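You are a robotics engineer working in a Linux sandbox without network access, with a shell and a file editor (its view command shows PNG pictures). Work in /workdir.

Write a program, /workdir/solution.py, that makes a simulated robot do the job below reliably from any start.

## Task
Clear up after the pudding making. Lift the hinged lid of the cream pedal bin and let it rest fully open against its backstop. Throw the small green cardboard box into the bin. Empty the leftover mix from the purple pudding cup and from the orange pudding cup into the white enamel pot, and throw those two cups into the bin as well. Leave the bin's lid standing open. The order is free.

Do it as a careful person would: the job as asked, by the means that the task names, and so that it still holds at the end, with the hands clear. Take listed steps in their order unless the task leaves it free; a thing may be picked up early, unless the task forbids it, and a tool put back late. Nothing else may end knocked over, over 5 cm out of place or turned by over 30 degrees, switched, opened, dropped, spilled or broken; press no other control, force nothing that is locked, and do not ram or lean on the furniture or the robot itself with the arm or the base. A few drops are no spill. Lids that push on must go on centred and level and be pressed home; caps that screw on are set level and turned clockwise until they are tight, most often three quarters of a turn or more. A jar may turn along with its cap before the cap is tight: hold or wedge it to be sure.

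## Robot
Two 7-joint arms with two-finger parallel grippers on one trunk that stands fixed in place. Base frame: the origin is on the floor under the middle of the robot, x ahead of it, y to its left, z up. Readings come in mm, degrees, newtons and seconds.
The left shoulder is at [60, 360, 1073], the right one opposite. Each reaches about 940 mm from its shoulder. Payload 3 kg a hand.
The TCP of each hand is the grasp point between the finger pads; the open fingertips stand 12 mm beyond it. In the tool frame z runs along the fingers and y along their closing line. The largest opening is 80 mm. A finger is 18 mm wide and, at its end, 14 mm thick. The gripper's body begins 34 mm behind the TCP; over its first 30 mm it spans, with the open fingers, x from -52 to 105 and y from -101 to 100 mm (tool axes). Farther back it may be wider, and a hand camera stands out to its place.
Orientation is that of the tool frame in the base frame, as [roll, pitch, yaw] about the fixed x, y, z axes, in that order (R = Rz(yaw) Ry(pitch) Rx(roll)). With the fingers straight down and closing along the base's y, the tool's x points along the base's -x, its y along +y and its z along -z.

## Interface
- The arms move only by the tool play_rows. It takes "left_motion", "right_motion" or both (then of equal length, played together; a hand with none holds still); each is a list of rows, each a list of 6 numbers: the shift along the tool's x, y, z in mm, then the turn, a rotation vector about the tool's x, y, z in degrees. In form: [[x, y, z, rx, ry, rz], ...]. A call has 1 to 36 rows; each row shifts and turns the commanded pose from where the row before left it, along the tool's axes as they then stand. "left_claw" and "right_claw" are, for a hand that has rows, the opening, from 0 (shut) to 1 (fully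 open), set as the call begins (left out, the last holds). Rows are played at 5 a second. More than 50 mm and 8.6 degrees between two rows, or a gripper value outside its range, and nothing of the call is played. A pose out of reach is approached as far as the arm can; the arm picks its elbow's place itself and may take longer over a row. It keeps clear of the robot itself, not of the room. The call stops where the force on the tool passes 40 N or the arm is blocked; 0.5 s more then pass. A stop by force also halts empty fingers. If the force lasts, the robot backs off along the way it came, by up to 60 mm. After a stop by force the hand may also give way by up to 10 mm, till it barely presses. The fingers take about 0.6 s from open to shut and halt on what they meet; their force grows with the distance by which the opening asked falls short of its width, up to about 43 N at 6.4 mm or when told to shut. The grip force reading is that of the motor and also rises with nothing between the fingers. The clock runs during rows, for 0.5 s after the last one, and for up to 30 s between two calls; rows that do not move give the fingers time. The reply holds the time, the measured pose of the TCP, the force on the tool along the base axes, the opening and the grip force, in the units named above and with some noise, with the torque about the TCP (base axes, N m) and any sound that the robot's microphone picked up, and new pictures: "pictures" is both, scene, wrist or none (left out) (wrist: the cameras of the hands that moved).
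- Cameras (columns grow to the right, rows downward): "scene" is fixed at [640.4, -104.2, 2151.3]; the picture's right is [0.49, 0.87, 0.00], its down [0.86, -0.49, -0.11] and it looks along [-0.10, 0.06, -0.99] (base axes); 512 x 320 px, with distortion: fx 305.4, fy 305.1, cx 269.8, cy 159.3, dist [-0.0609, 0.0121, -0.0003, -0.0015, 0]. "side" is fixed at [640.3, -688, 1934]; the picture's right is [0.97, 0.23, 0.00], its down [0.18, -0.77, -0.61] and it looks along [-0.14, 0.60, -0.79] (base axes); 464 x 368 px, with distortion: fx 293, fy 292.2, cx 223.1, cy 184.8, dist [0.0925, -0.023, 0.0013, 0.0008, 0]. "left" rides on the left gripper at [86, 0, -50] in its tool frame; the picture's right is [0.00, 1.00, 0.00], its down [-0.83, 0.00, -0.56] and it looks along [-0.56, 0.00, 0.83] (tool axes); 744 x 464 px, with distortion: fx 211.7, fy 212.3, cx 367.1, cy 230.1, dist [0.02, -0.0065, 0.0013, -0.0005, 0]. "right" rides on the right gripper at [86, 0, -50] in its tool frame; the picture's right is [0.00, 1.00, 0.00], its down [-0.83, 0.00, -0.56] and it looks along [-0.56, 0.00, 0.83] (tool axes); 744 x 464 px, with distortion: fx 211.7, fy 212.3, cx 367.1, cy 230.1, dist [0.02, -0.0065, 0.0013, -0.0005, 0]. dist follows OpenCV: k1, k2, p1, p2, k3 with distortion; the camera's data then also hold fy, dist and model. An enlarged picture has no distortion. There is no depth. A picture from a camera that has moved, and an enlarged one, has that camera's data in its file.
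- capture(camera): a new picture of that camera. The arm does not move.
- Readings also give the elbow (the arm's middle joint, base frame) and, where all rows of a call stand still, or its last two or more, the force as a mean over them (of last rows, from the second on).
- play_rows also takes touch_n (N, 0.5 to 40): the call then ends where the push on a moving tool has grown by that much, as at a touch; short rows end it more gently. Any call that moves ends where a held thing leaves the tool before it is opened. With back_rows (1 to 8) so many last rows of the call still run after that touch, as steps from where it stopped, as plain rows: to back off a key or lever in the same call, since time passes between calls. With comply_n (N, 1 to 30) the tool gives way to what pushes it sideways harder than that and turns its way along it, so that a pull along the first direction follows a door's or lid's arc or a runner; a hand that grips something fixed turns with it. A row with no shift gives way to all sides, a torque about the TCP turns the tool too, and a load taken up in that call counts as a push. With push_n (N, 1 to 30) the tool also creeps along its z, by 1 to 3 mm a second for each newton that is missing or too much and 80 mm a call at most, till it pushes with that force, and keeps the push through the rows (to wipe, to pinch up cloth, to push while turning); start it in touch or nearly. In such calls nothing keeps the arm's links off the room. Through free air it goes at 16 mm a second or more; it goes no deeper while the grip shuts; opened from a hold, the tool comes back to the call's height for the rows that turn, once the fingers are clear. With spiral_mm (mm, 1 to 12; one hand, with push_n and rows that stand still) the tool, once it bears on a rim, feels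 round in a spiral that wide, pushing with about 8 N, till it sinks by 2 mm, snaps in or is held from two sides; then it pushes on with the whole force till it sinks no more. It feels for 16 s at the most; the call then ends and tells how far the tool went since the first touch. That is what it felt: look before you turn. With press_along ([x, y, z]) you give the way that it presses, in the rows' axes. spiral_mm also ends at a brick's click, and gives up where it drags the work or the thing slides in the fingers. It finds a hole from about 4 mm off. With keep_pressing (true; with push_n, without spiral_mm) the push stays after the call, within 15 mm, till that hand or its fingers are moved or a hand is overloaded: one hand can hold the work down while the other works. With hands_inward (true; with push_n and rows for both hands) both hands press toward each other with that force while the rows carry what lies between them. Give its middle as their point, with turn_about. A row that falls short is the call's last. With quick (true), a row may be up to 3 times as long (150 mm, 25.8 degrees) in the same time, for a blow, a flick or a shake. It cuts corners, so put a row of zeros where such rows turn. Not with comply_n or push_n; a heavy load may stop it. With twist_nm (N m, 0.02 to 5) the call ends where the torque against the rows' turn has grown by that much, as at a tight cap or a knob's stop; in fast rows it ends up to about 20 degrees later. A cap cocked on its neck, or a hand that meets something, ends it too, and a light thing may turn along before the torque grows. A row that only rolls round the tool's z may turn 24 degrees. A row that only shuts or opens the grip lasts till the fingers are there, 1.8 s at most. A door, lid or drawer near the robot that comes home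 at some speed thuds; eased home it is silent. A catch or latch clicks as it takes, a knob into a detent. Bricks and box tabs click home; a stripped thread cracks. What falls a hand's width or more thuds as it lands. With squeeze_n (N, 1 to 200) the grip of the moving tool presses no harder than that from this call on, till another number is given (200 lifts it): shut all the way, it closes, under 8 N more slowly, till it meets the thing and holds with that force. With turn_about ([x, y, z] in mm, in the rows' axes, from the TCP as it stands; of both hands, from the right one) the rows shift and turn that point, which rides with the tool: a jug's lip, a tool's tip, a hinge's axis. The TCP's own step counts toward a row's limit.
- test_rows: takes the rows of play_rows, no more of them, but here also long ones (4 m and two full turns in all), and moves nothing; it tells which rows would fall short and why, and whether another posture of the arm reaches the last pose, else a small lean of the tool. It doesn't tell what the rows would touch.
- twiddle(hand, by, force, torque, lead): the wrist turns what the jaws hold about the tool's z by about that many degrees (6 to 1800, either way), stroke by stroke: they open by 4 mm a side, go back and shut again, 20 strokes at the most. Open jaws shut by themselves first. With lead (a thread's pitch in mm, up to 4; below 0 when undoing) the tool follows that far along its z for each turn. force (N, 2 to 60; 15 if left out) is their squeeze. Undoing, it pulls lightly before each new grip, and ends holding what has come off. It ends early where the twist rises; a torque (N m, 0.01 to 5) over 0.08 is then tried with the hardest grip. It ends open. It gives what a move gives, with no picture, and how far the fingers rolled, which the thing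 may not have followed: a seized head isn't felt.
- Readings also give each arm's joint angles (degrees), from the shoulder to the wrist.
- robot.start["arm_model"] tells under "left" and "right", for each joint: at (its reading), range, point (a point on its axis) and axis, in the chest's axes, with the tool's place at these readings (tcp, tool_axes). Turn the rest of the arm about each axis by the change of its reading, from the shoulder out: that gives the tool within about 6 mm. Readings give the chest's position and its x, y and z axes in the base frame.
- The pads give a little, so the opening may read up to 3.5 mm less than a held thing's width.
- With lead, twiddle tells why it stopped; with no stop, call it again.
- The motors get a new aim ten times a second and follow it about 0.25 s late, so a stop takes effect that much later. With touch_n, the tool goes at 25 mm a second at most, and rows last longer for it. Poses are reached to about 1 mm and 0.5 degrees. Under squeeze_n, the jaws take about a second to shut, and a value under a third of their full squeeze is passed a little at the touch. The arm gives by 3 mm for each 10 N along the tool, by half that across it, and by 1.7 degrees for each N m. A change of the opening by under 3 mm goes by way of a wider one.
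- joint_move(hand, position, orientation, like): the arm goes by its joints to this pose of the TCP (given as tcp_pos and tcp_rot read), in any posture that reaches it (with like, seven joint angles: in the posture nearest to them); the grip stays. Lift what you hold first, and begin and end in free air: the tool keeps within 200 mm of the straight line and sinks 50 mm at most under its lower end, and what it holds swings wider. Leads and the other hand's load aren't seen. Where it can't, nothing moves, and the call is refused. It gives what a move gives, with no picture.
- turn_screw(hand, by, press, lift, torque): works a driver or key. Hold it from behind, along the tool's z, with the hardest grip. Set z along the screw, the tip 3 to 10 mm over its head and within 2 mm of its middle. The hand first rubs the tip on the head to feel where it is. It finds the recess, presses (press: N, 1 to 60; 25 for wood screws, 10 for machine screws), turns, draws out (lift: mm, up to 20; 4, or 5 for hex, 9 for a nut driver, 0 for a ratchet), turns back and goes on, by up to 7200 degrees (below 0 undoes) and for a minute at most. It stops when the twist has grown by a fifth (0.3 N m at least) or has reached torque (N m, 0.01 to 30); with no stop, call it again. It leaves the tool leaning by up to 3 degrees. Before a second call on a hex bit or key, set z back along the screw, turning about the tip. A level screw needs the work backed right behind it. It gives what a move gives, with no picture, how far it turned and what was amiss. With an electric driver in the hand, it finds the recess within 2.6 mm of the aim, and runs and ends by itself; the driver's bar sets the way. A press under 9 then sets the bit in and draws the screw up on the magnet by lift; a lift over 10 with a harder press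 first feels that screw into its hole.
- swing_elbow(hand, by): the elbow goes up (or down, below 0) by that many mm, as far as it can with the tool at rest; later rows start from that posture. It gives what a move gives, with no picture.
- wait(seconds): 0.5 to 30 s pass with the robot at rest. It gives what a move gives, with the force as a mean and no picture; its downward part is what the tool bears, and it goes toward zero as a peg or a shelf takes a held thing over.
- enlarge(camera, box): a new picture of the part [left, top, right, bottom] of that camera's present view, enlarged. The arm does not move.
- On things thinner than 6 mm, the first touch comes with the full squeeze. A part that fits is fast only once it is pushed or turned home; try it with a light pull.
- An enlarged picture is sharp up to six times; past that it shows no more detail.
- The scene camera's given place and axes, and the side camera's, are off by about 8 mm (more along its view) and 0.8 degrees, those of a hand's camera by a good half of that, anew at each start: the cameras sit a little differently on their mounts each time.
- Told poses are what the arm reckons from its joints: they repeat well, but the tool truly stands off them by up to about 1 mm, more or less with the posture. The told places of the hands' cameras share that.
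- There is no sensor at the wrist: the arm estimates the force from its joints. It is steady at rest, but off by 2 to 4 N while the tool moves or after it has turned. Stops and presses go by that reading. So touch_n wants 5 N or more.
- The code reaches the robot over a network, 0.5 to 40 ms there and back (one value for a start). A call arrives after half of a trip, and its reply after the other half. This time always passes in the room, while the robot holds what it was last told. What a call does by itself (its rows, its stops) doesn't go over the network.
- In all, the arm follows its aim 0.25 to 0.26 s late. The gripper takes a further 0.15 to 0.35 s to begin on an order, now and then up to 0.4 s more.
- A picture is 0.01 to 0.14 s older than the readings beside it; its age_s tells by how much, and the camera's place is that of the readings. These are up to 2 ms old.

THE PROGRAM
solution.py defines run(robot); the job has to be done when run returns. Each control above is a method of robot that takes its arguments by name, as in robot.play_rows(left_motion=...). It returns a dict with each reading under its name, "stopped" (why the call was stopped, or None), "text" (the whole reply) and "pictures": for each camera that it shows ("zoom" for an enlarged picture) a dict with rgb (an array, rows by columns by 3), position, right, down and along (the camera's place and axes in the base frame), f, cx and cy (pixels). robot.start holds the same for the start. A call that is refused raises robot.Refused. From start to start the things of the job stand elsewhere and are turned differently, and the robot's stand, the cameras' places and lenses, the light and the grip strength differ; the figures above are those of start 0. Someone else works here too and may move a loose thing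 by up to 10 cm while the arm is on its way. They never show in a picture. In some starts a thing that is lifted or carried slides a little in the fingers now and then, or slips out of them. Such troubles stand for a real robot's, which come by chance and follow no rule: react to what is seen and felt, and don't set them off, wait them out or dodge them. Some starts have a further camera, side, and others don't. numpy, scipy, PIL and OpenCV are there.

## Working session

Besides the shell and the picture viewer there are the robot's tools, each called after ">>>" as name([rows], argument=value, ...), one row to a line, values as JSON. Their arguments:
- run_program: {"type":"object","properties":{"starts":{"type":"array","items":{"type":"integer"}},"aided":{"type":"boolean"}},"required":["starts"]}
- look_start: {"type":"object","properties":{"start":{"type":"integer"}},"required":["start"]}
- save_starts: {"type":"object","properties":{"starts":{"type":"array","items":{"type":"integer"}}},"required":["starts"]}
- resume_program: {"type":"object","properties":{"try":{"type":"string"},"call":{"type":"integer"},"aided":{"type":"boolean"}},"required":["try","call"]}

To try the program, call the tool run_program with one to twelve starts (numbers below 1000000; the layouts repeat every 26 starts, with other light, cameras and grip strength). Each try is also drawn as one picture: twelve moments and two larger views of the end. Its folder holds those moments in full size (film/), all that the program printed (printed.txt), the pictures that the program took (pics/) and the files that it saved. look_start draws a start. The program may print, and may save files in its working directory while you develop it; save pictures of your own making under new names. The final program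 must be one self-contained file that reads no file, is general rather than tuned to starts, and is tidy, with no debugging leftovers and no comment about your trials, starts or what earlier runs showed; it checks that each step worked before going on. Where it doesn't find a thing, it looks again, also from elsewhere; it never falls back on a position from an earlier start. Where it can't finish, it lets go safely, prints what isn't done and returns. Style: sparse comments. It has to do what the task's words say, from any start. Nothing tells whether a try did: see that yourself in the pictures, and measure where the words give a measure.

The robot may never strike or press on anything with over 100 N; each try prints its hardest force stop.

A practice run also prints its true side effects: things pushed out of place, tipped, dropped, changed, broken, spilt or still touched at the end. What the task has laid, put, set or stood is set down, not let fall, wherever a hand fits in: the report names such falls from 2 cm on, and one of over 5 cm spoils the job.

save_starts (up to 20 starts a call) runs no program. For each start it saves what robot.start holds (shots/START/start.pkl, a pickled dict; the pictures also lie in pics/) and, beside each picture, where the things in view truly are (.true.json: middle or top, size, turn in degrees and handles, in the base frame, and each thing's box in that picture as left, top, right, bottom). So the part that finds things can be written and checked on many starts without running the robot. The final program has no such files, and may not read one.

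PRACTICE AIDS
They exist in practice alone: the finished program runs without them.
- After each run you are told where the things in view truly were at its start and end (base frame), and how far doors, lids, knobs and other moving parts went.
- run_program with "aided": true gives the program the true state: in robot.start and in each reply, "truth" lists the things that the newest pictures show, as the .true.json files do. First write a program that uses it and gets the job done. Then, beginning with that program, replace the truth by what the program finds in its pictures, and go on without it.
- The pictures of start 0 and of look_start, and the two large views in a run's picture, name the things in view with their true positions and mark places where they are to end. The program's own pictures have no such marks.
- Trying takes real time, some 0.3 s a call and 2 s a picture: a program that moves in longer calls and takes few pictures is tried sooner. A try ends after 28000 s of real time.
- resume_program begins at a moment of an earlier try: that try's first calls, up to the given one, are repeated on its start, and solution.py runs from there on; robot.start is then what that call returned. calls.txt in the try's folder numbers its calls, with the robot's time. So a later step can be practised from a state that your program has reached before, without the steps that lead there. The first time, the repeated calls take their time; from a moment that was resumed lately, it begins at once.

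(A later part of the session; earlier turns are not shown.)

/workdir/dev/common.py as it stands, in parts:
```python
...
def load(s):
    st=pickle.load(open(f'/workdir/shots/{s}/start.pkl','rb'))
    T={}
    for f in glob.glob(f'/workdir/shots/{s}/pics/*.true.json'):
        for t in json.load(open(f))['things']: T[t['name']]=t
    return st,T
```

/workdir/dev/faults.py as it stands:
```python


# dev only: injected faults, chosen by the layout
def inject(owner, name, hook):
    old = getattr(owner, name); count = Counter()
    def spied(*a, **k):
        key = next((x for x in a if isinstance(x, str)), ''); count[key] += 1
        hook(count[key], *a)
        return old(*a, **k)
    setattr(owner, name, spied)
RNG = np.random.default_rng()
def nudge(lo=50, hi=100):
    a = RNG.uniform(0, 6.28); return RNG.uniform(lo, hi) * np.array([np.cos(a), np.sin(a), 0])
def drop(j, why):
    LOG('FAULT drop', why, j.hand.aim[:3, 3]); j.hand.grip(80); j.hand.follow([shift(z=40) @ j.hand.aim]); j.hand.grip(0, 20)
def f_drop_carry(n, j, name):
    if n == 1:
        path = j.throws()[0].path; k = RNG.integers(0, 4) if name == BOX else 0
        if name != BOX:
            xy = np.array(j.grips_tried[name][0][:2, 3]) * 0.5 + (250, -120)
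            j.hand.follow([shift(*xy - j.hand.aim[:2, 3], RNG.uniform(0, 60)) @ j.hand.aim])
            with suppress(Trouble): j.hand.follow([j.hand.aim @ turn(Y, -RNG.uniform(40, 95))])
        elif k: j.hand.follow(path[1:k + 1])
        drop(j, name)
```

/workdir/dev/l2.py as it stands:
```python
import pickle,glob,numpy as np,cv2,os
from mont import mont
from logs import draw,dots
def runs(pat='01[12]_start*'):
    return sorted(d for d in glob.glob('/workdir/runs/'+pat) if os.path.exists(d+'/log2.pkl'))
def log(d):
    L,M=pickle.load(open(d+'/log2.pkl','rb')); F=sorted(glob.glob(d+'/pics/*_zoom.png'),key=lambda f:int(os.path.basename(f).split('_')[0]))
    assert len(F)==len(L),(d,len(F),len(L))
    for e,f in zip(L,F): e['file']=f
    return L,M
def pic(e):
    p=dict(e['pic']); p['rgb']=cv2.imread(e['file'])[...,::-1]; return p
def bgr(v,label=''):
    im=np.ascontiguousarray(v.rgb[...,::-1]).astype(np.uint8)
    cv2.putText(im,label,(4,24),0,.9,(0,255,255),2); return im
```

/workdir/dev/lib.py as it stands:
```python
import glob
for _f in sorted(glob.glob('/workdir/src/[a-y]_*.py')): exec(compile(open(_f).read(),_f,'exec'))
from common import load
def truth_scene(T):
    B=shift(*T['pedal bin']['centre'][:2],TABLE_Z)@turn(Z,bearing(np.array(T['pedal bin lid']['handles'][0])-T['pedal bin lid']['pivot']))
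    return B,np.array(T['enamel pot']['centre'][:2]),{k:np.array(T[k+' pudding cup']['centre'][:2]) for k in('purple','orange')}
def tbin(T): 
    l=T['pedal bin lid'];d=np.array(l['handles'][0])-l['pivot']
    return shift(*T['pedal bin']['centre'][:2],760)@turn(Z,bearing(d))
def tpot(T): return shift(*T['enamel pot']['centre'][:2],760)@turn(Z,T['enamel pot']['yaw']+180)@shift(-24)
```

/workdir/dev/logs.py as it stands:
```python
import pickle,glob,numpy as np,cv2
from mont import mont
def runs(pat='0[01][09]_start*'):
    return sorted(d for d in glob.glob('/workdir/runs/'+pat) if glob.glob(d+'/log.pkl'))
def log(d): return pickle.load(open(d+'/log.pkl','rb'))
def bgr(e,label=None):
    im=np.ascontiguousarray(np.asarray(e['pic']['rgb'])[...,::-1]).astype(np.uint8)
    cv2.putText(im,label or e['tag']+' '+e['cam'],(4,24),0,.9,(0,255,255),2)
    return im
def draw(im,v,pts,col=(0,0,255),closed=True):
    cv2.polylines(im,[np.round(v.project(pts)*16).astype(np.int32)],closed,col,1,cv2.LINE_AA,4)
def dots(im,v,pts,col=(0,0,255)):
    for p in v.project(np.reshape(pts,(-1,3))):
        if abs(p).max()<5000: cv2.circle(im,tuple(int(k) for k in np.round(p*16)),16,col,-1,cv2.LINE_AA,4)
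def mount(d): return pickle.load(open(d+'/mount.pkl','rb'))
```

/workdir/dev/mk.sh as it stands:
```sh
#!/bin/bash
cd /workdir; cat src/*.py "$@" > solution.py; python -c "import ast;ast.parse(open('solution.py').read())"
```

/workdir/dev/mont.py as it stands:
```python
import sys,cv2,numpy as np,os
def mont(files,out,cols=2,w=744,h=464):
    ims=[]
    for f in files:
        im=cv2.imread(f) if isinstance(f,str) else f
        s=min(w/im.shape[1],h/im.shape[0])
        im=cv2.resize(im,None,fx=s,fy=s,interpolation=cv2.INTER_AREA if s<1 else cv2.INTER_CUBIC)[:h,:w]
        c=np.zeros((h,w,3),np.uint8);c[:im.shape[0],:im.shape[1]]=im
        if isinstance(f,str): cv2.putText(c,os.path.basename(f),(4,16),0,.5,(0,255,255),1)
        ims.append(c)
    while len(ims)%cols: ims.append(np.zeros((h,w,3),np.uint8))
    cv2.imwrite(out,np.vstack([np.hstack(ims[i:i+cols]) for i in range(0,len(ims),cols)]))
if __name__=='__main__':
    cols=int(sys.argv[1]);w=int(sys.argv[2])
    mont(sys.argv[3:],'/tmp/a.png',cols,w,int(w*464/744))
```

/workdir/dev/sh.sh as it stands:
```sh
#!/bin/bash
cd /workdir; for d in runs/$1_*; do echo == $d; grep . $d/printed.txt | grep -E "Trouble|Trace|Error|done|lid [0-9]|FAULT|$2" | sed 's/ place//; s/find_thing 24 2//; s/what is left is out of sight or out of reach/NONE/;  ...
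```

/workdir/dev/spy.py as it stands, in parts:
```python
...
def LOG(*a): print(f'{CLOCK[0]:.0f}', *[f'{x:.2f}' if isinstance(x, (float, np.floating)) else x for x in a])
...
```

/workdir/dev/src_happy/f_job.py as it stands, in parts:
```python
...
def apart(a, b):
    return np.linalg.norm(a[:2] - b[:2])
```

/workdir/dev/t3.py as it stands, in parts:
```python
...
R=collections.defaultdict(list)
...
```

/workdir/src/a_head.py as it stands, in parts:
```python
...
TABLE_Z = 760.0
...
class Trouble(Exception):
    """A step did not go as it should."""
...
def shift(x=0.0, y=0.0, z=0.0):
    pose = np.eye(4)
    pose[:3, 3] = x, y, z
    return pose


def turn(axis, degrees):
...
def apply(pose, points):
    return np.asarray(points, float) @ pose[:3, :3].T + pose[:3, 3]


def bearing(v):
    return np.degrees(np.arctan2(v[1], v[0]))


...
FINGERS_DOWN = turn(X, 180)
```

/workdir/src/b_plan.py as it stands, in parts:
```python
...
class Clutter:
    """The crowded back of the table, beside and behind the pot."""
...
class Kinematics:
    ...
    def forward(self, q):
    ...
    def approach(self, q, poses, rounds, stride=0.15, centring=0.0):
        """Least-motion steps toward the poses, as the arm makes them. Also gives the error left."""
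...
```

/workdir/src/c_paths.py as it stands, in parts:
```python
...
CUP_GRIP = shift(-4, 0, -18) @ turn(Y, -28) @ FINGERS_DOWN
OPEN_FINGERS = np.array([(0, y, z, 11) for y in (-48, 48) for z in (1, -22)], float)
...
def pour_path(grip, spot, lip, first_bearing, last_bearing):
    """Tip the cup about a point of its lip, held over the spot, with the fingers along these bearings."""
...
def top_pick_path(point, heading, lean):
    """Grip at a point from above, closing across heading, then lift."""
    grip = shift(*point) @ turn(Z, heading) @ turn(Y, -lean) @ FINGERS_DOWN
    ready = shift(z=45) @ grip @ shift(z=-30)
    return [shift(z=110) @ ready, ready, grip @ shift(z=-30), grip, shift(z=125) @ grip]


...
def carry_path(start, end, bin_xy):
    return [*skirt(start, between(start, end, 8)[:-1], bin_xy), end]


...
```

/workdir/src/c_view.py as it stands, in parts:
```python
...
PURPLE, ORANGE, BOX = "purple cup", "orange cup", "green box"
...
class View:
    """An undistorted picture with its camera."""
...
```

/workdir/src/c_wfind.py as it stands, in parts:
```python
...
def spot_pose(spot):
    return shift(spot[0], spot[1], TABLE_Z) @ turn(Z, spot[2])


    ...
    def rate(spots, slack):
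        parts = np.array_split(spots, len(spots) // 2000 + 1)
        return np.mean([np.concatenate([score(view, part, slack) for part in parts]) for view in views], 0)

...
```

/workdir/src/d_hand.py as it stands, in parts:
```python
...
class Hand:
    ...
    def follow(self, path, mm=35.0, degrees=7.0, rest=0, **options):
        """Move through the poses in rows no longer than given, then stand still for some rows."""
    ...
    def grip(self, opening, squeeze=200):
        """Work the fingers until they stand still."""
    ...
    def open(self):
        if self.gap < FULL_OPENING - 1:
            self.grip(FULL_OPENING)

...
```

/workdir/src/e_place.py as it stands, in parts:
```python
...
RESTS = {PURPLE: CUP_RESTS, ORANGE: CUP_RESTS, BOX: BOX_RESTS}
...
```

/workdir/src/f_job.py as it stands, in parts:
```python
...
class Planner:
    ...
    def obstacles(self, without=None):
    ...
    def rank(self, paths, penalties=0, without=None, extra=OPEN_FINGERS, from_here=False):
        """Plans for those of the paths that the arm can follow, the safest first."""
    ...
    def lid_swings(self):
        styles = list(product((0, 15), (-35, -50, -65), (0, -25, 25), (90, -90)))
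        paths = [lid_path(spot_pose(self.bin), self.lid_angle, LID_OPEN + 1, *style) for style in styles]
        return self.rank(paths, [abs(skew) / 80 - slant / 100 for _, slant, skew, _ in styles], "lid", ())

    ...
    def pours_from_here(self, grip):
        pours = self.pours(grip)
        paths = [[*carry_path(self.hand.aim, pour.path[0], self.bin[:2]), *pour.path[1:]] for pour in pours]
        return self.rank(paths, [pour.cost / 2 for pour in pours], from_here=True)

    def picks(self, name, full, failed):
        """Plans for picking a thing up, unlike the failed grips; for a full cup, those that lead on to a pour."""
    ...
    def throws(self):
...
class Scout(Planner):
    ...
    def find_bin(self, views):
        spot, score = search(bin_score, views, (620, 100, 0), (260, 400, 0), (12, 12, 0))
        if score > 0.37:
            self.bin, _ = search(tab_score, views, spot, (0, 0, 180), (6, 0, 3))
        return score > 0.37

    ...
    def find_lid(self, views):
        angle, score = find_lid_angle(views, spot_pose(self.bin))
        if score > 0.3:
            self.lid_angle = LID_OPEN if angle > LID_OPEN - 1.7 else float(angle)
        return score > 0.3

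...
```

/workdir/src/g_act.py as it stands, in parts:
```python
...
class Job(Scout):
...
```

```bash
cd /workdir/dev; sed -i 's/if score > 0.3:/if score > 0.27:/; s/return score > 0.3$/return score > 0.27/' ../src/f_job.py; grep -n "0.27" ../src/f_job.py; ./mk.sh dev/spy.py dev/faults.py dev/f3.py; cat common.py; cat > mc.py <<'E'
from lib import *
import sys,time,pickle,json
np.set_printoptions(precision=0,suppress=True,linewidth=200)
def truth(k):
    T={}
    for f in glob.glob(f'/workdir/shots/{k}/pics/*.true.json'):
        d=json.load(open(f)); T.update({t['name']:t for t in (d if isinstance(d,list) else d['things'])})
    return T
class P:
    def __init__(s,rest,spot):
        s.rest=rest;s.spot=np.array(spot,float);s.radius=np.linalg.norm(rest.shape[:,:2],axis=1).max();s.height=rest.shape[:,2].max()+2
def setq(h,q):
    h.reading={**h.reading,f'{h.side}_joint angles':np.degrees(q)};t,R,_,_=h.model.forward(q[None]);h.aim=shift(*t[0]);h.aim[:3,:3]=Rotation.from_matrix(R[0]).as_matrix()
def run_path(h,q,path):
    for p in path: q,_=h.model.approach(q[None],p[None],12);q=q[0]
    setq(h,q);h.aim=path[-1]
def setup(k):
    class RB: start=pickle.load(open(f'/workdir/shots/{k}/start.pkl','rb'))
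    T=truth(k);J=Job(RB);B=tbin(T);Q=tpot(T)
    J.bin=np.array([*B[:2,3],bearing(B[:,0])]);J.pot=np.array([*Q[:2,3],bearing(Q[:,0])]);J.clutter=Clutter(J.pot[:2].copy());J.lid_angle=94.
    J.places={n:P(RESTS[n][0],[*T[t]['centre'][:2],T[t]['yaw']*(n==BOX)]) for n,t in((PURPLE,'purple pudding cup'),(ORANGE,'orange pudding cup'),(BOX,'empty agar box'))}
    return J
def hand_to(J,h):
    for o in (J.left,J.right): o.aim=shift(290,-560*o.mirror,1350)@turn(Z,180)@FINGERS_DOWN
    J.hand=h
def whole(J):
    out=[];ok=True
    while J.places:
        for h in (J.right,J.left):
            hand_to(J,h);plan=None
            for n in sorted(J.places,key=lambda n:n!=BOX):
                pl=J.picks(n,n!=BOX,[])
                if pl: plan=pl[0];break
            if plan: break
        if not plan: return False,out+['NOPICK',list(J.places)]
        run_path(h,plan.posture,plan.path[:5]);c=[round(plan.cost,1)]
        if n!=BOX:
            pp=J.places.pop(n);pl=J.pours_from_here(CUP_GRIP)
            if not pl: return False,out+['NOPOUR',n]
            run_path(h,h.posture,[*pl[0].path,*pl[0].path[-2:6:-1]]);c.append(round(pl[0].cost,1))
        else: J.places.pop(n)
        pl=J.throws()
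        if not pl: return False,out+['NOTHROW',n]
        out.append(f'{n[0]}{h.side[0]}{[float(x) for x in c+[round(pl[0].cost,1)]]}')
    return True,out
if __name__=='__main__':
  rng=np.random.default_rng(int(sys.argv[1]))
  for it in range(int(sys.argv[2])):
    k=int(rng.integers(26));J=setup(k);what=rng.choice([PURPLE,ORANGE,BOX,'pot','bin'],p=[.25,.3,.2,.15,.1])
    S={**{n:(p.spot,p.radius) for n,p in J.places.items()},'pot':(J.pot,105),'bin':(J.bin,125)}
    for _ in range(200):
        a=rng.uniform(0,6.28);d=rng.uniform(60,100)*np.array([np.cos(a),np.sin(a),0]);new=S[what][0]+d
        ped=apply(spot_pose(J.bin if what!='bin' else new),140*X)
        if all(apart(new,s)>r+S[what][1]+12 for n,(s,r) in S.items() if n!=what) and new[0]>J.pot[0]-490 and all(apart(ped,new if n==what else s)>r+45 for n,(s,r) in S.items() if n!='bin'): break
    S[what][0][:]=new;t=time.time();info={n[0]+n[1]:s.copy() for n,(s,r) in S.items()}
    lid=''
    if what=='bin':
        J.lid_angle=0.;hand_to(J,J.left);lid=[round(p.cost,1) for p in J.lid_swings()[:1]] or (hand_to(J,J.right),'R',[round(p.cost,1) for p in J.lid_swings()[:1]]);J.lid_angle=94.
    ok,out=whole(J);print('OK ' if ok else 'BAD',k,what,d[:2],lid,*out,f'{time.time()-t:.0f}s',*([] if ok else [info]),flush=True)
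E
OMP_NUM_THREADS=1 nohup python mc.py 1 120 > /tmp/mc1.txt 2>&1 &
```

```text
202:        if score > 0.27:
204:        return score > 0.27
import pickle, json, glob, numpy as np
def load(s):
    st=pickle.load(open(f'/workdir/shots/{s}/start.pkl','rb'))
    T={}
    for f in glob.glob(f'/workdir/shots/{s}/pics/*.true.json'):
        for t in json.load(open(f))['things']: T[t['name']]=t
    return st,T
```

>>> run_program(starts=[10,11,12], aided=true)

```text
start 10: the program ran to its end; ended at 312 s after 169 calls; force stops 0; side effects: none; picture: runs/018_start10/film.png
truly, at the start (base frame, mm): pedal bin lid middle [616.0, 146.0, 1123.0], turned to -0.0 degrees (shut 0.0, open 94.0); empty agar box middle [630.0, -144.0, 797.0], turned -163.0 degrees; pedal bin middle [616.0, 145.0, 932.0], turned -166.0 degrees; purple pudding cup middle [548.0, -313.0, 783.0], turned 7.0 degrees; enamel pot middle [844.0, -249.0, 806.0], turned 85.0 degrees; orange pudding cup middle [372.0, -283.0, 783.0], turned -145.0 degrees
truly, at the end (base frame, mm): pedal bin lid middle [653.0, 1.0, 1234.0], turned to 94.0 degrees (shut 0.0, open 94.0); empty agar box middle [636.0, 160.0, 799.0], turned -71.0 degrees; pedal bin middle [616.0, 144.0, 932.0], turned -165.0 degrees; purple pudding cup middle [679.0, 105.0, 815.0], turned 39.0 degrees; enamel pot middle [844.0, -249.0, 806.0], turned 85.0 degrees; orange pudding cup middle [564.0, 101.0, 807.0], turned 1.0 degrees
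truly, parts that move: pedal bin lid turns from 0 (shut) to 94 (open) degrees: -0 at the start, -0 to 94 on the way, 94 at the end; pedal turns from 0 (shut) to 6 (open) degrees: -0 at the start, -0 to -0 on the way, -0 at the end; gas knob turns from 0 (shut) to 170 (open) degrees: 0 at the start, 0 to 0 on the way, 0 at the end; agar box flap turns from 0 (shut) to 150 (open) degrees: -0 at the start, -0 to 2.6 on the way, 2.6 at the end; cartridge cover turns from 0 (shut) to 120 (open) degrees: -0 at the start, -0 to -0 on the way, -0 at the end; cartridge lock slides from 0 (shut) to 10 (open) mm: 0 at the start, 0 to 0 on the way, 0 at the end; agar box flap turns from 0 (shut) to 150 (open) degrees: -0 at the start, -0 to -0 on the way, -0 at the end; agar box flap turns from 0 (shut) to 150 (open) degrees: -0 at the start, -0 to -0 on the way, -0 at the end

start 11: the program ran to its end; ended at 254 s after 137 calls; force stops 0; side effects: none; picture: runs/018_start11/film.png
truly, at the start (base frame, mm): pedal bin lid middle [574.0, 141.0, 1123.0], turned to -0.0 degrees (shut 0.0, open 94.0); empty agar box middle [570.0, -60.0, 797.0], turned -90.0 degrees; pedal bin middle [574.0, 140.0, 932.0], turned -166.0 degrees; purple pudding cup middle [539.0, -179.0, 783.0], turned 48.0 degrees; enamel pot middle [768.0, -172.0, 806.0], turned 101.0 degrees; orange pudding cup middle [386.0, -119.0, 783.0], turned 28.0 degrees
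truly, at the end (base frame, mm): pedal bin lid middle [610.0, -4.0, 1234.0], turned to 94.0 degrees (shut 0.0, open 94.0); empty agar box middle [533.0, 168.0, 799.0], turned -50.0 degrees; pedal bin middle [573.0, 139.0, 932.0], turned -166.0 degrees; purple pudding cup middle [594.0, 126.0, 816.0], turned 79.0 degrees; enamel pot middle [768.0, -172.0, 806.0], turned 101.0 degrees; orange pudding cup middle [570.0, 57.0, 815.0], turned 51.0 degrees
truly, parts that move: pedal bin lid turns from 0 (shut) to 94 (open) degrees: -0 at the start, -0 to 94 on the way, 94 at the end; pedal turns from 0 (shut) to 6 (open) degrees: -0 at the start, -0 to -0 on the way, -0 at the end; agar box flap turns from 0 (shut) to 150 (open) degrees: -0 at the start, -0 to 27.8 on the way, 25.8 at the end; gas knob turns from 0 (shut) to 170 (open) degrees: 0 at the start, 0 to 0 on the way, 0 at the end; cartridge cover turns from 0 (shut) to 120 (open) degrees: -0 at the start, -0 to -0 on the way, -0 at the end; cartridge lock slides from 0 (shut) to 10 (open) mm: 0 at the start, 0 to 0 on the way, 0 at the end; agar box flap turns from 0 (shut) to 150 (open) degrees: -0 at the start, -0 to -0 on the way, -0 at the end; agar box flap turns from 0 (shut) to 150 (open) degrees: 27.8 at the start, 26.9 to 27.8 on the way, 26.9 at the end

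start 12: the program ran to its end; ended at 252 s after 136 calls; force stops 0; side effects: none; picture: runs/018_start12/film.png
truly, at the start (base frame, mm): pedal bin lid middle [634.0, 188.0, 1123.0], turned to -0.0 degrees (shut 0.0, open 94.0); empty agar box middle [560.0, -12.0, 797.0], turned -122.0 degrees; pedal bin middle [635.0, 188.0, 932.0], turned -92.0 degrees; purple pudding cup middle [550.0, -332.0, 783.0], turned -160.0 degrees; enamel pot middle [817.0, -285.0, 806.0], turned 81.0 degrees; orange pudding cup middle [384.0, -152.0, 783.0], turned -28.0 degrees
truly, at the end (base frame, mm): pedal bin lid middle [783.0, 183.0, 1234.0], turned to 94.0 degrees (shut 0.0, open 94.0); empty agar box middle [603.0, 180.0, 799.0], turned -67.0 degrees; pedal bin middle [635.0, 188.0, 932.0], turned -92.0 degrees; purple pudding cup middle [650.0, 121.0, 815.0], turned 28.0 degrees; enamel pot middle [817.0, -285.0, 806.0], turned 81.0 degrees; orange pudding cup middle [596.0, 244.0, 817.0], turned 120.0 degrees
truly, parts that move: pedal bin lid turns from 0 (shut) to 94 (open) degrees: -0 at the start, -0 to 94 on the way, 94 at the end; pedal turns from 0 (shut) to 6 (open) degrees: -0 at the start, -0 to -0 on the way, -0 at the end; agar box flap turns from 0 (shut) to 150 (open) degrees: -0 at the start, -0 to 37.4 on the way, 35.4 at the end; gas knob turns from 0 (shut) to 170 (open) degrees: 0 at the start, 0 to 0 on the way, 0 at the end; cartridge cover turns from 0 (shut) to 120 (open) degrees: -0 at the start, -0 to -0 on the way, -0 at the end; cartridge lock slides from 0 (shut) to 10 (open) mm: 0 at the start, 0 to 0 on the way, 0 at the end
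```

```bash
cd /workdir; dev/sh.sh 018 "24 2 rest|gap [1-9]|inbin|confirm_place.*rest [12]" 70; wc -l /tmp/mc1.txt; head -5 /tmp/mc1.txt; grep -v ^OK /tmp/mc1.txt
```

```text
== runs/018_start10
53 lid 94.00 0.58;82 gap 54.50;87 FAULT lay box [ 630.5 -143. 860. ];Trouble: laid down;118 box rest 2 [ 621.5 -140. 7.5] 0.73;126 box confirm_place 32 1 rest 2 [ 622. -141. 7.5] 0.91;128 box confirm_place 32 1 rest 2 [ 622. -142. 7.5] 0.83;131 box confirm_place 32 1 rest 2 [ 621.5 -138. 7.5] 0.73;137 gap 53.50;174 gap 64.30;246 gap 65.30;308 lid 94.00 0.67;All done.;

== runs/018_start11
51 lid 93.75 0.62;78 gap 28.50;118 gap 63.60;191 gap 63.90;251 lid 93.75 0.68;All done.;

== runs/018_start12
52 lid 94.50 0.41;78 gap 29.00;119 gap 64.40;189 gap 63.80;248 lid 94.00 0.53;All done.;

120 /tmp/mc1.txt
OK  12 bin [60. 77.] [np.float64(2.9)] gr[0.8, 3.4] pr[4.8, 3.7, 3.2] or[5.1, 3.9, 2.9] 5s
OK  13 orange cup [-82.  43.]  gr[1.6, 2.6] pr[5.0, 3.8, 2.5] or[4.7, 3.7, 2.4] 4s
OK  6 orange cup [89. 16.]  gr[1.8, 2.0] pr[5.0, 4.0, 1.8] or[4.7, 3.7, 1.9] 5s
OK  10 orange cup [51. 57.]  gr[1.2, 3.2] pr[4.9, 4.0, 3.7] or[5.1, 4.0, 3.7] 4s
OK  23 orange cup [-99.   9.]  gr[1.2, 2.3] pr[5.0, 4.1, 1.8] or[5.0, 4.0, 1.8] 4s
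BAD 0 green box [42. 63.]  pr[4.9, 3.9, 1.8] or[4.9, 3.9, 1.8] NOPICK ['green box'] 5s {'pu': array([ 494., -436.,    0.]), 'or': array([ 469., -226.,    0.]), 'gr': array([676.,  -1., -65.]), 'po': array([ 804., -256.,   86.]), 'bi': array([ 626.,  167., -146.])}
BAD 11 green box [62.  9.]  pr[5.7, 3.6, 2.4] or[5.3, 4.2, 2.4] NOPICK ['green box'] 4s {'pu': array([ 539., -179.,    0.]), 'or': array([ 386., -119.,    0.]), 'gr': array([632., -51., -90.]), 'po': array([ 763., -148.,  -79.]), 'bi': array([574., 140., 104.])}
```

```bash
cd /workdir/dev; cat > t6.py <<'E'
from mc import *
for k,xy in ((0,(676,-1)),(11,(632,-51))):
    J=setup(k);hand_to(J,J.right);p=J.places[BOX];p.spot[:2]=xy;J.places={BOX:p}
    point=(*xy,TABLE_Z+64)
    for side in (0,-15,15):
      for skew in (0,-15,15):
        st=list(product((0,90,180,270),(0,-15,15,30,-30,45,-45,60)))
        paths=[[shift(*point)@turn(Z,p.spot[2]+h+skew)@turn(X,side)@q for q in top_pick_path((0,0,0),0,l)] for h,l in st]
        i,c,f=J.hand.model.rate(paths,J.obstacles(BOX),OPEN_FINGERS)
        i2,c2,f=J.hand.model.rate([q[3:4] for q in paths],J.obstacles(BOX),OPEN_FINGERS)
        print(k,side,skew,{st[a]:round(float(b),1) for a,b in zip(i,c)},'grip only',{st[a]:round(float(b),1) for a,b in zip(i2,c2)})
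E
python t6.py | cut -c1-260
```

```text
0 0 0 {} grip only {}
0 0 -15 {} grip only {}
0 0 15 {} grip only {}
0 -15 0 {} grip only {}
0 -15 -15 {} grip only {}
0 -15 15 {} grip only {}
0 15 0 {} grip only {}
0 15 -15 {} grip only {}
0 15 15 {} grip only {}
11 0 0 {} grip only {(0, 0): 7.7}
11 0 -15 {} grip only {}
11 0 15 {} grip only {(0, 0): 3.3}
11 -15 0 {} grip only {}
11 -15 -15 {} grip only {}
11 -15 15 {} grip only {}
11 15 0 {(0, -15): 3.6, (0, -30): 5.7} grip only {(0, 0): 3.2, (0, -15): 3.2, (0, -30): 5.3}
11 15 -15 {(90, -15): 4.0} grip only {(90, -15): 3.8}
11 15 15 {} grip only {(0, 0): 2.3}
```

```bash
cd /workdir/dev; cat > f4.py <<'E'
def f_lay(n, j, name):
    if n > 1 or name == BOX: return
    h = j.hand; xy = np.array([j.pot[0] - 240, j.pot[1] - 30]); out = bearing(xy - h.model.shoulder[:2])
    paths = []
    for lip, first, last, dz in product((-42, -20, 0, 25, 42), (-40, 0, 30), (-70, -45, -20, 20, 45, 70), (-125, -112, -100, -85)):
        p = [shift(z=dz * k / 6) @ q for k, q in enumerate(pour_path(CUP_GRIP, xy, lip, out + first, out + last)[:8])]
        paths.append([*carry_path(h.aim, p[0], j.bin[:2]), *p[1:6], *[shift(z=-dz * (k - 6) / 6) @ p[k] for k in (6, 7)]])
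    plans = j.rank(paths, [p[-1][2, 3] / 3 for p in paths], from_here=True)
    if plans:
        h.follow(plans[0].path); LOG('FAULT lay', name, h.aim[:3, 3]); h.grip(80); h.follow([shift(z=15) @ h.aim @ shift(z=-50), plans[0].path[7]], mm=10); h.grip(0, 20)
        raise Trouble('laid down')
inject(Job, 'throw', f_lay)
E
./mk.sh dev/spy.py dev/faults.py dev/f4.py
```

```text
(no output)
```

>>> run_program(starts=[2,5,12], aided=true)

```text
start 2: the program ran to its end; ended at 369 s after 200 calls; force stops 0; side effects: none; picture: runs/019_start2/film.png
truly, at the start (base frame, mm): pedal bin lid middle [653.0, 252.0, 1123.0], turned to -0.0 degrees (shut 0.0, open 94.0); empty agar box middle [616.0, 26.0, 797.0], turned 138.0 degrees; pedal bin middle [654.0, 252.0, 932.0], turned -82.0 degrees; purple pudding cup middle [510.0, -185.0, 783.0], turned 49.0 degrees; enamel pot middle [841.0, -101.0, 806.0], turned 173.0 degrees; orange pudding cup middle [404.0, 102.0, 783.0], turned -22.0 degrees
truly, at the end (base frame, mm): pedal bin lid middle [800.0, 273.0, 1234.0], turned to 94.0 degrees (shut 0.0, open 94.0); empty agar box middle [579.0, 215.0, 821.0], turned 175.0 degrees; pedal bin middle [654.0, 252.0, 932.0], turned -82.0 degrees; purple pudding cup middle [724.0, 239.0, 815.0], turned -49.0 degrees; enamel pot middle [841.0, -101.0, 806.0], turned 173.0 degrees; orange pudding cup middle [588.0, 299.0, 816.0], turned 34.0 degrees
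truly, parts that move: pedal bin lid turns from 0 (shut) to 94 (open) degrees: -0 at the start, -0 to 94 on the way, 94 at the end; pedal turns from 0 (shut) to 6 (open) degrees: -0 at the start, -0 to -0 on the way, -0 at the end; agar box flap turns from 0 (shut) to 150 (open) degrees: -0 at the start, -0 to 21.6 on the way, -0 at the end; gas knob turns from 0 (shut) to 170 (open) degrees: 0 at the start, 0 to 0 on the way, 0 at the end; agar box flap turns from 0 (shut) to 150 (open) degrees: -0 at the start, -0 to -0 on the way, -0 at the end; agar box flap turns from 0 (shut) to 150 (open) degrees: -0 at the start, -0 to -0 on the way, -0 at the end; cartridge cover turns from 0 (shut) to 120 (open) degrees: -0 at the start, -0 to -0 on the way, -0 at the end; agar box flap turns from 0 (shut) to 150 (open) degrees: 21.6 at the start, 21.6 to 21.6 on the way, 21.6 at the end

start 5: the program ran to its end; ended at 413 s after 238 calls; force stops 0; side effects: none; picture: runs/019_start5/film.png
truly, at the start (base frame, mm): pedal bin lid middle [682.0, 76.0, 1123.0], turned to -0.0 degrees (shut 0.0, open 94.0); empty agar box middle [613.0, -259.0, 797.0], turned 98.0 degrees; pedal bin middle [683.0, 76.0, 932.0], turned -90.0 degrees; purple pudding cup middle [536.0, -443.0, 783.0], turned 59.0 degrees; enamel pot middle [894.0, -258.0, 806.0], turned -95.0 degrees; orange pudding cup middle [448.0, -247.0, 783.0], turned 80.0 degrees
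truly, at the end (base frame, mm): pedal bin lid middle [832.0, 74.0, 1234.0], turned to 94.0 degrees (shut 0.0, open 94.0); empty agar box middle [734.0, 55.0, 799.0], turned -103.0 degrees; pedal bin middle [684.0, 79.0, 932.0], turned -92.0 degrees; purple pudding cup middle [663.0, 13.0, 807.0], turned 86.0 degrees; enamel pot middle [894.0, -258.0, 806.0], turned -95.0 degrees; orange pudding cup middle [705.0, 149.0, 807.0], turned 169.0 degrees
truly, parts that move: pedal bin lid turns from 0 (shut) to 94 (open) degrees: -0 at the start, -0 to 94 on the way, 94 at the end; pedal turns from 0 (shut) to 6 (open) degrees: -0 at the start, -0 to -0 on the way, -0 at the end; agar box flap turns from 0 (shut) to 150 (open) degrees: -0 at the start, -0 to 0.7 on the way, 0.7 at the end; agar box flap turns from 0 (shut) to 150 (open) degrees: -0 at the start, -0 to -0 on the way, -0 at the end; agar box flap turns from 0 (shut) to 150 (open) degrees: 0.7 at the start, 0.7 to 0.7 on the way, 0.7 at the end; agar box flap turns from 0 (shut) to 150 (open) degrees: 0.7 at the start, 0.7 to 0.7 on the way, 0.7 at the end

start 12: the program ran to its end; ended at 368 s after 214 calls; force stops 0; side effects: none; picture: runs/019_start12/film.png
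truly, at the start (base frame, mm): pedal bin lid middle [634.0, 188.0, 1123.0], turned to -0.0 degrees (shut 0.0, open 94.0); empty agar box middle [560.0, -12.0, 797.0], turned -122.0 degrees; pedal bin middle [635.0, 188.0, 932.0], turned -92.0 degrees; purple pudding cup middle [550.0, -332.0, 783.0], turned -160.0 degrees; enamel pot middle [817.0, -285.0, 806.0], turned 81.0 degrees; orange pudding cup middle [384.0, -152.0, 783.0], turned -28.0 degrees
truly, at the end (base frame, mm): pedal bin lid middle [783.0, 183.0, 1234.0], turned to 94.0 degrees (shut 0.0, open 94.0); empty agar box middle [596.0, 125.0, 799.0], turned -30.0 degrees; pedal bin middle [635.0, 188.0, 932.0], turned -92.0 degrees; purple pudding cup middle [555.0, 196.0, 816.0], turned 71.0 degrees; enamel pot middle [817.0, -285.0, 806.0], turned 81.0 degrees; orange pudding cup middle [668.0, 201.0, 807.0], turned 154.0 degrees
truly, parts that move: pedal bin lid turns from 0 (shut) to 94 (open) degrees: -0 at the start, -0 to 94 on the way, 94 at the end; pedal turns from 0 (shut) to 6 (open) degrees: -0 at the start, -0 to -0 on the way, -0 at the end; agar box flap turns from 0 (shut) to 150 (open) degrees: -0 at the start, -0 to 74.7 on the way, 74.5 at the end; gas knob turns from 0 (shut) to 170 (open) degrees: 0 at the start, 0 to 0 on the way, 0 at the end; cartridge cover turns from 0 (shut) to 120 (open) degrees: -0 at the start, -0 to -0 on the way, -0 at the end; cartridge lock slides from 0 (shut) to 10 (open) mm: 0 at the start, 0 to 0 on the way, 0 at the end
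```

```bash
cd /workdir; dev/sh.sh 019 "24 2 rest|gap [1-9]|inbin|confirm_place.*rest [12]" 70
```

```text
== runs/019_start12
52 lid 94.25 0.40;78 gap 29.00;116 gap 64.70;157 FAULT lay purple [ 583.5 -250.4 803.7];Trouble: laid down;190 purple rest 1 [ 588.5 -249. -97.5] 0.87;195 purple confirm_place 32 1 rest 1 [ 589. -249. -100.5] 0.81;197 purple confirm_place 32 1 rest 1 [ 589. -249. -99.] 0.79;200 purple confirm_place 32 1 rest 1 [ 590.5 -248.5 -96. ] 0.79;T: right hand stopped short: stopped in row 4 (right hand): the force on the tool changed by as much as was asked; the commanded pose now lies on the row's line, as far along as the tool got;214 purple rest 1 [ 588. -249. -97.5] 0.87;221 purple confirm_place 32 1 rest 1 [ 587.5 -249.5 -97.5] 0.91;223 purple confirm_place 32 1 rest 1 [ 588. -250. -99.] 0.90;226 purple confirm_place 32 1 rest 1 [ 589. -251.5 -109.5] 0.81;T: right hand stopped short: stopped in row 4 (right hand): the force on the tool changed by as much as was asked; the commanded pose now lies on the row's line, as far along as the tool got;242 purple rest 1 [ 588. -249. -97.5] 0.87;258 gap 63.80;320 purple rest 1 [ 588. -249. -97.5] 0.87;325 purple confirm_place 32 1 rest 1 [ 588.5 -249.5 -97.5] 0.86;326 purple confirm_place 32 1 rest 1 [ 588. -250.5 -97.5] 0.84;329 purple confirm_place 32 1 rest 1 [ 588. -250. -97.5] 0.80;334 gap 62.60;347 inbin True;364 lid 94.25 0.54;All done.;

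== runs/019_start2
53 lid 93.75 0.42;80 gap 28.80;116 gap 64.50;157 FAULT lay orange [582.9 -85.5 816.7];Trouble: laid down;196 orange rest 0 [585. -42. 0.] 0.90;211 gap 65.80;247 gap 64.00;288 FAULT lay purple [565.8 -86.6 803.7];Trouble: laid down;325 purple rest 1 [568. -83. -78.] 0.82;329 purple confirm_place 32 1 rest 1 [569.5 -83.5 -76.5] 0.83;331 purple confirm_place 32 1 rest 1 [570. -83.5 -76.5] 0.80;333 purple confirm_place 32 1 rest 1 [570. -83. -75.] 0.70;339 gap 61.60;366 lid 94.25 0.52;All done.;

== runs/019_start5
52 lid 94.00 0.60;76 gap 54.00;119 gap 65.50;160 FAULT lay purple [ 657.1 -270.9 803.7];Trouble: laid down;195 purple rest 1 [ 664. -271. -93.] 0.75;199 purple confirm_place 32 1 rest 1 [ 665. -271.5 -91.5] 0.74;200 purple confirm_place 32 1 rest 1 [ 665. -271.5 -93. ] 0.74;203 purple confirm_place 32 1 rest 1 [ 664.5 -272. -93. ] 0.69;208 gap 61.60;241 gap 63.80;282 FAULT lay orange [ 656.6 -272.2 803.7];Trouble: laid down;319 orange rest 0 [ 682.5 -252.5 -130.5] 0.73;T: orange NOTHERE;338 orange rest 0 [ 681.5 -252. 129. ] 0.63;T: right hand stopped short: stopped in row 7 (right hand): the force on the tool changed by as much as was asked; the commanded pose now lies on the row's line, as far along as the tool got;362 orange rest 0 [ 698. -151.5 0. ] 0.80;380 gap 64.40;408 lid 94.00 0.57;All done.;
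```

```bash
cd /workdir/dev; cat > t7.py <<'E'
from lib import *
from l2 import *
ims=[]
for d,th,tn,sel in (('019_start12',PURPLE,'purple pudding cup',lambda es:[es[k] for k in (2,4,7,9)]),('019_start5',ORANGE,'orange pudding cup',lambda es:es[:8])):
    L,M=log('/workdir/runs/'+d)
    i=[k for k,e in enumerate(L) if e['thing']==th and 'views_round' in e['tag']][0]
    for e in sel([e for e in L[i:] if e['thing']==th]):
        v=View(pic(e),M[e['cam']]);t=e['truth'][tn];print(d,e['tag'],t['centre'],t['yaw'],t['tilt'],t['foot_top_z'])
        ims.append(bgr(v,d[-6:]+' '+e['tag'].split('/')[-2]))
mont(ims,'/tmp/a.png',4,440,275)
E
python t7.py
```

```text
019_start12 grasp/confirm_place/look [588.0, -251.0, 791.0] -61.0 75 [741.0, 842.0]
019_start12 grasp/confirm_place/look [588.0, -251.0, 791.0] -61.0 75 [741.0, 842.0]
019_start12 survey/find_thing/views_round/look [588.0, -251.0, 791.0] -61.0 75 [741.0, 842.0]
019_start12 grasp/confirm_place/look [588.0, -251.0, 791.0] -61.0 75 [741.0, 842.0]
019_start5 survey/find_thing/views_round/look [680.0, -250.0, 783.0] 109.0 0 [760.0, 807.0]
019_start5 survey/find_thing/views_round/look [680.0, -250.0, 783.0] 109.0 0 [760.0, 807.0]
019_start5 grasp/confirm_place/look [680.0, -250.0, 783.0] 109.0 0 [760.0, 807.0]
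019_start5 survey/look_from/look_wide [680.0, -250.0, 783.0] 109.0 0 [760.0, 807.0]
019_start5 survey/find_thing/views_round/look [680.0, -250.0, 783.0] 109.0 0 [760.0, 807.0]
019_start5 survey/find_thing/views_round/look [680.0, -250.0, 783.0] 109.0 0 [760.0, 807.0]
019_start5 grasp/confirm_place/look [680.0, -250.0, 783.0] 109.0 0 [760.0, 807.0]
019_start5 grasp/confirm_place/look [682.0, -240.0, 783.0] 109.0 0 [760.0, 807.0]
```

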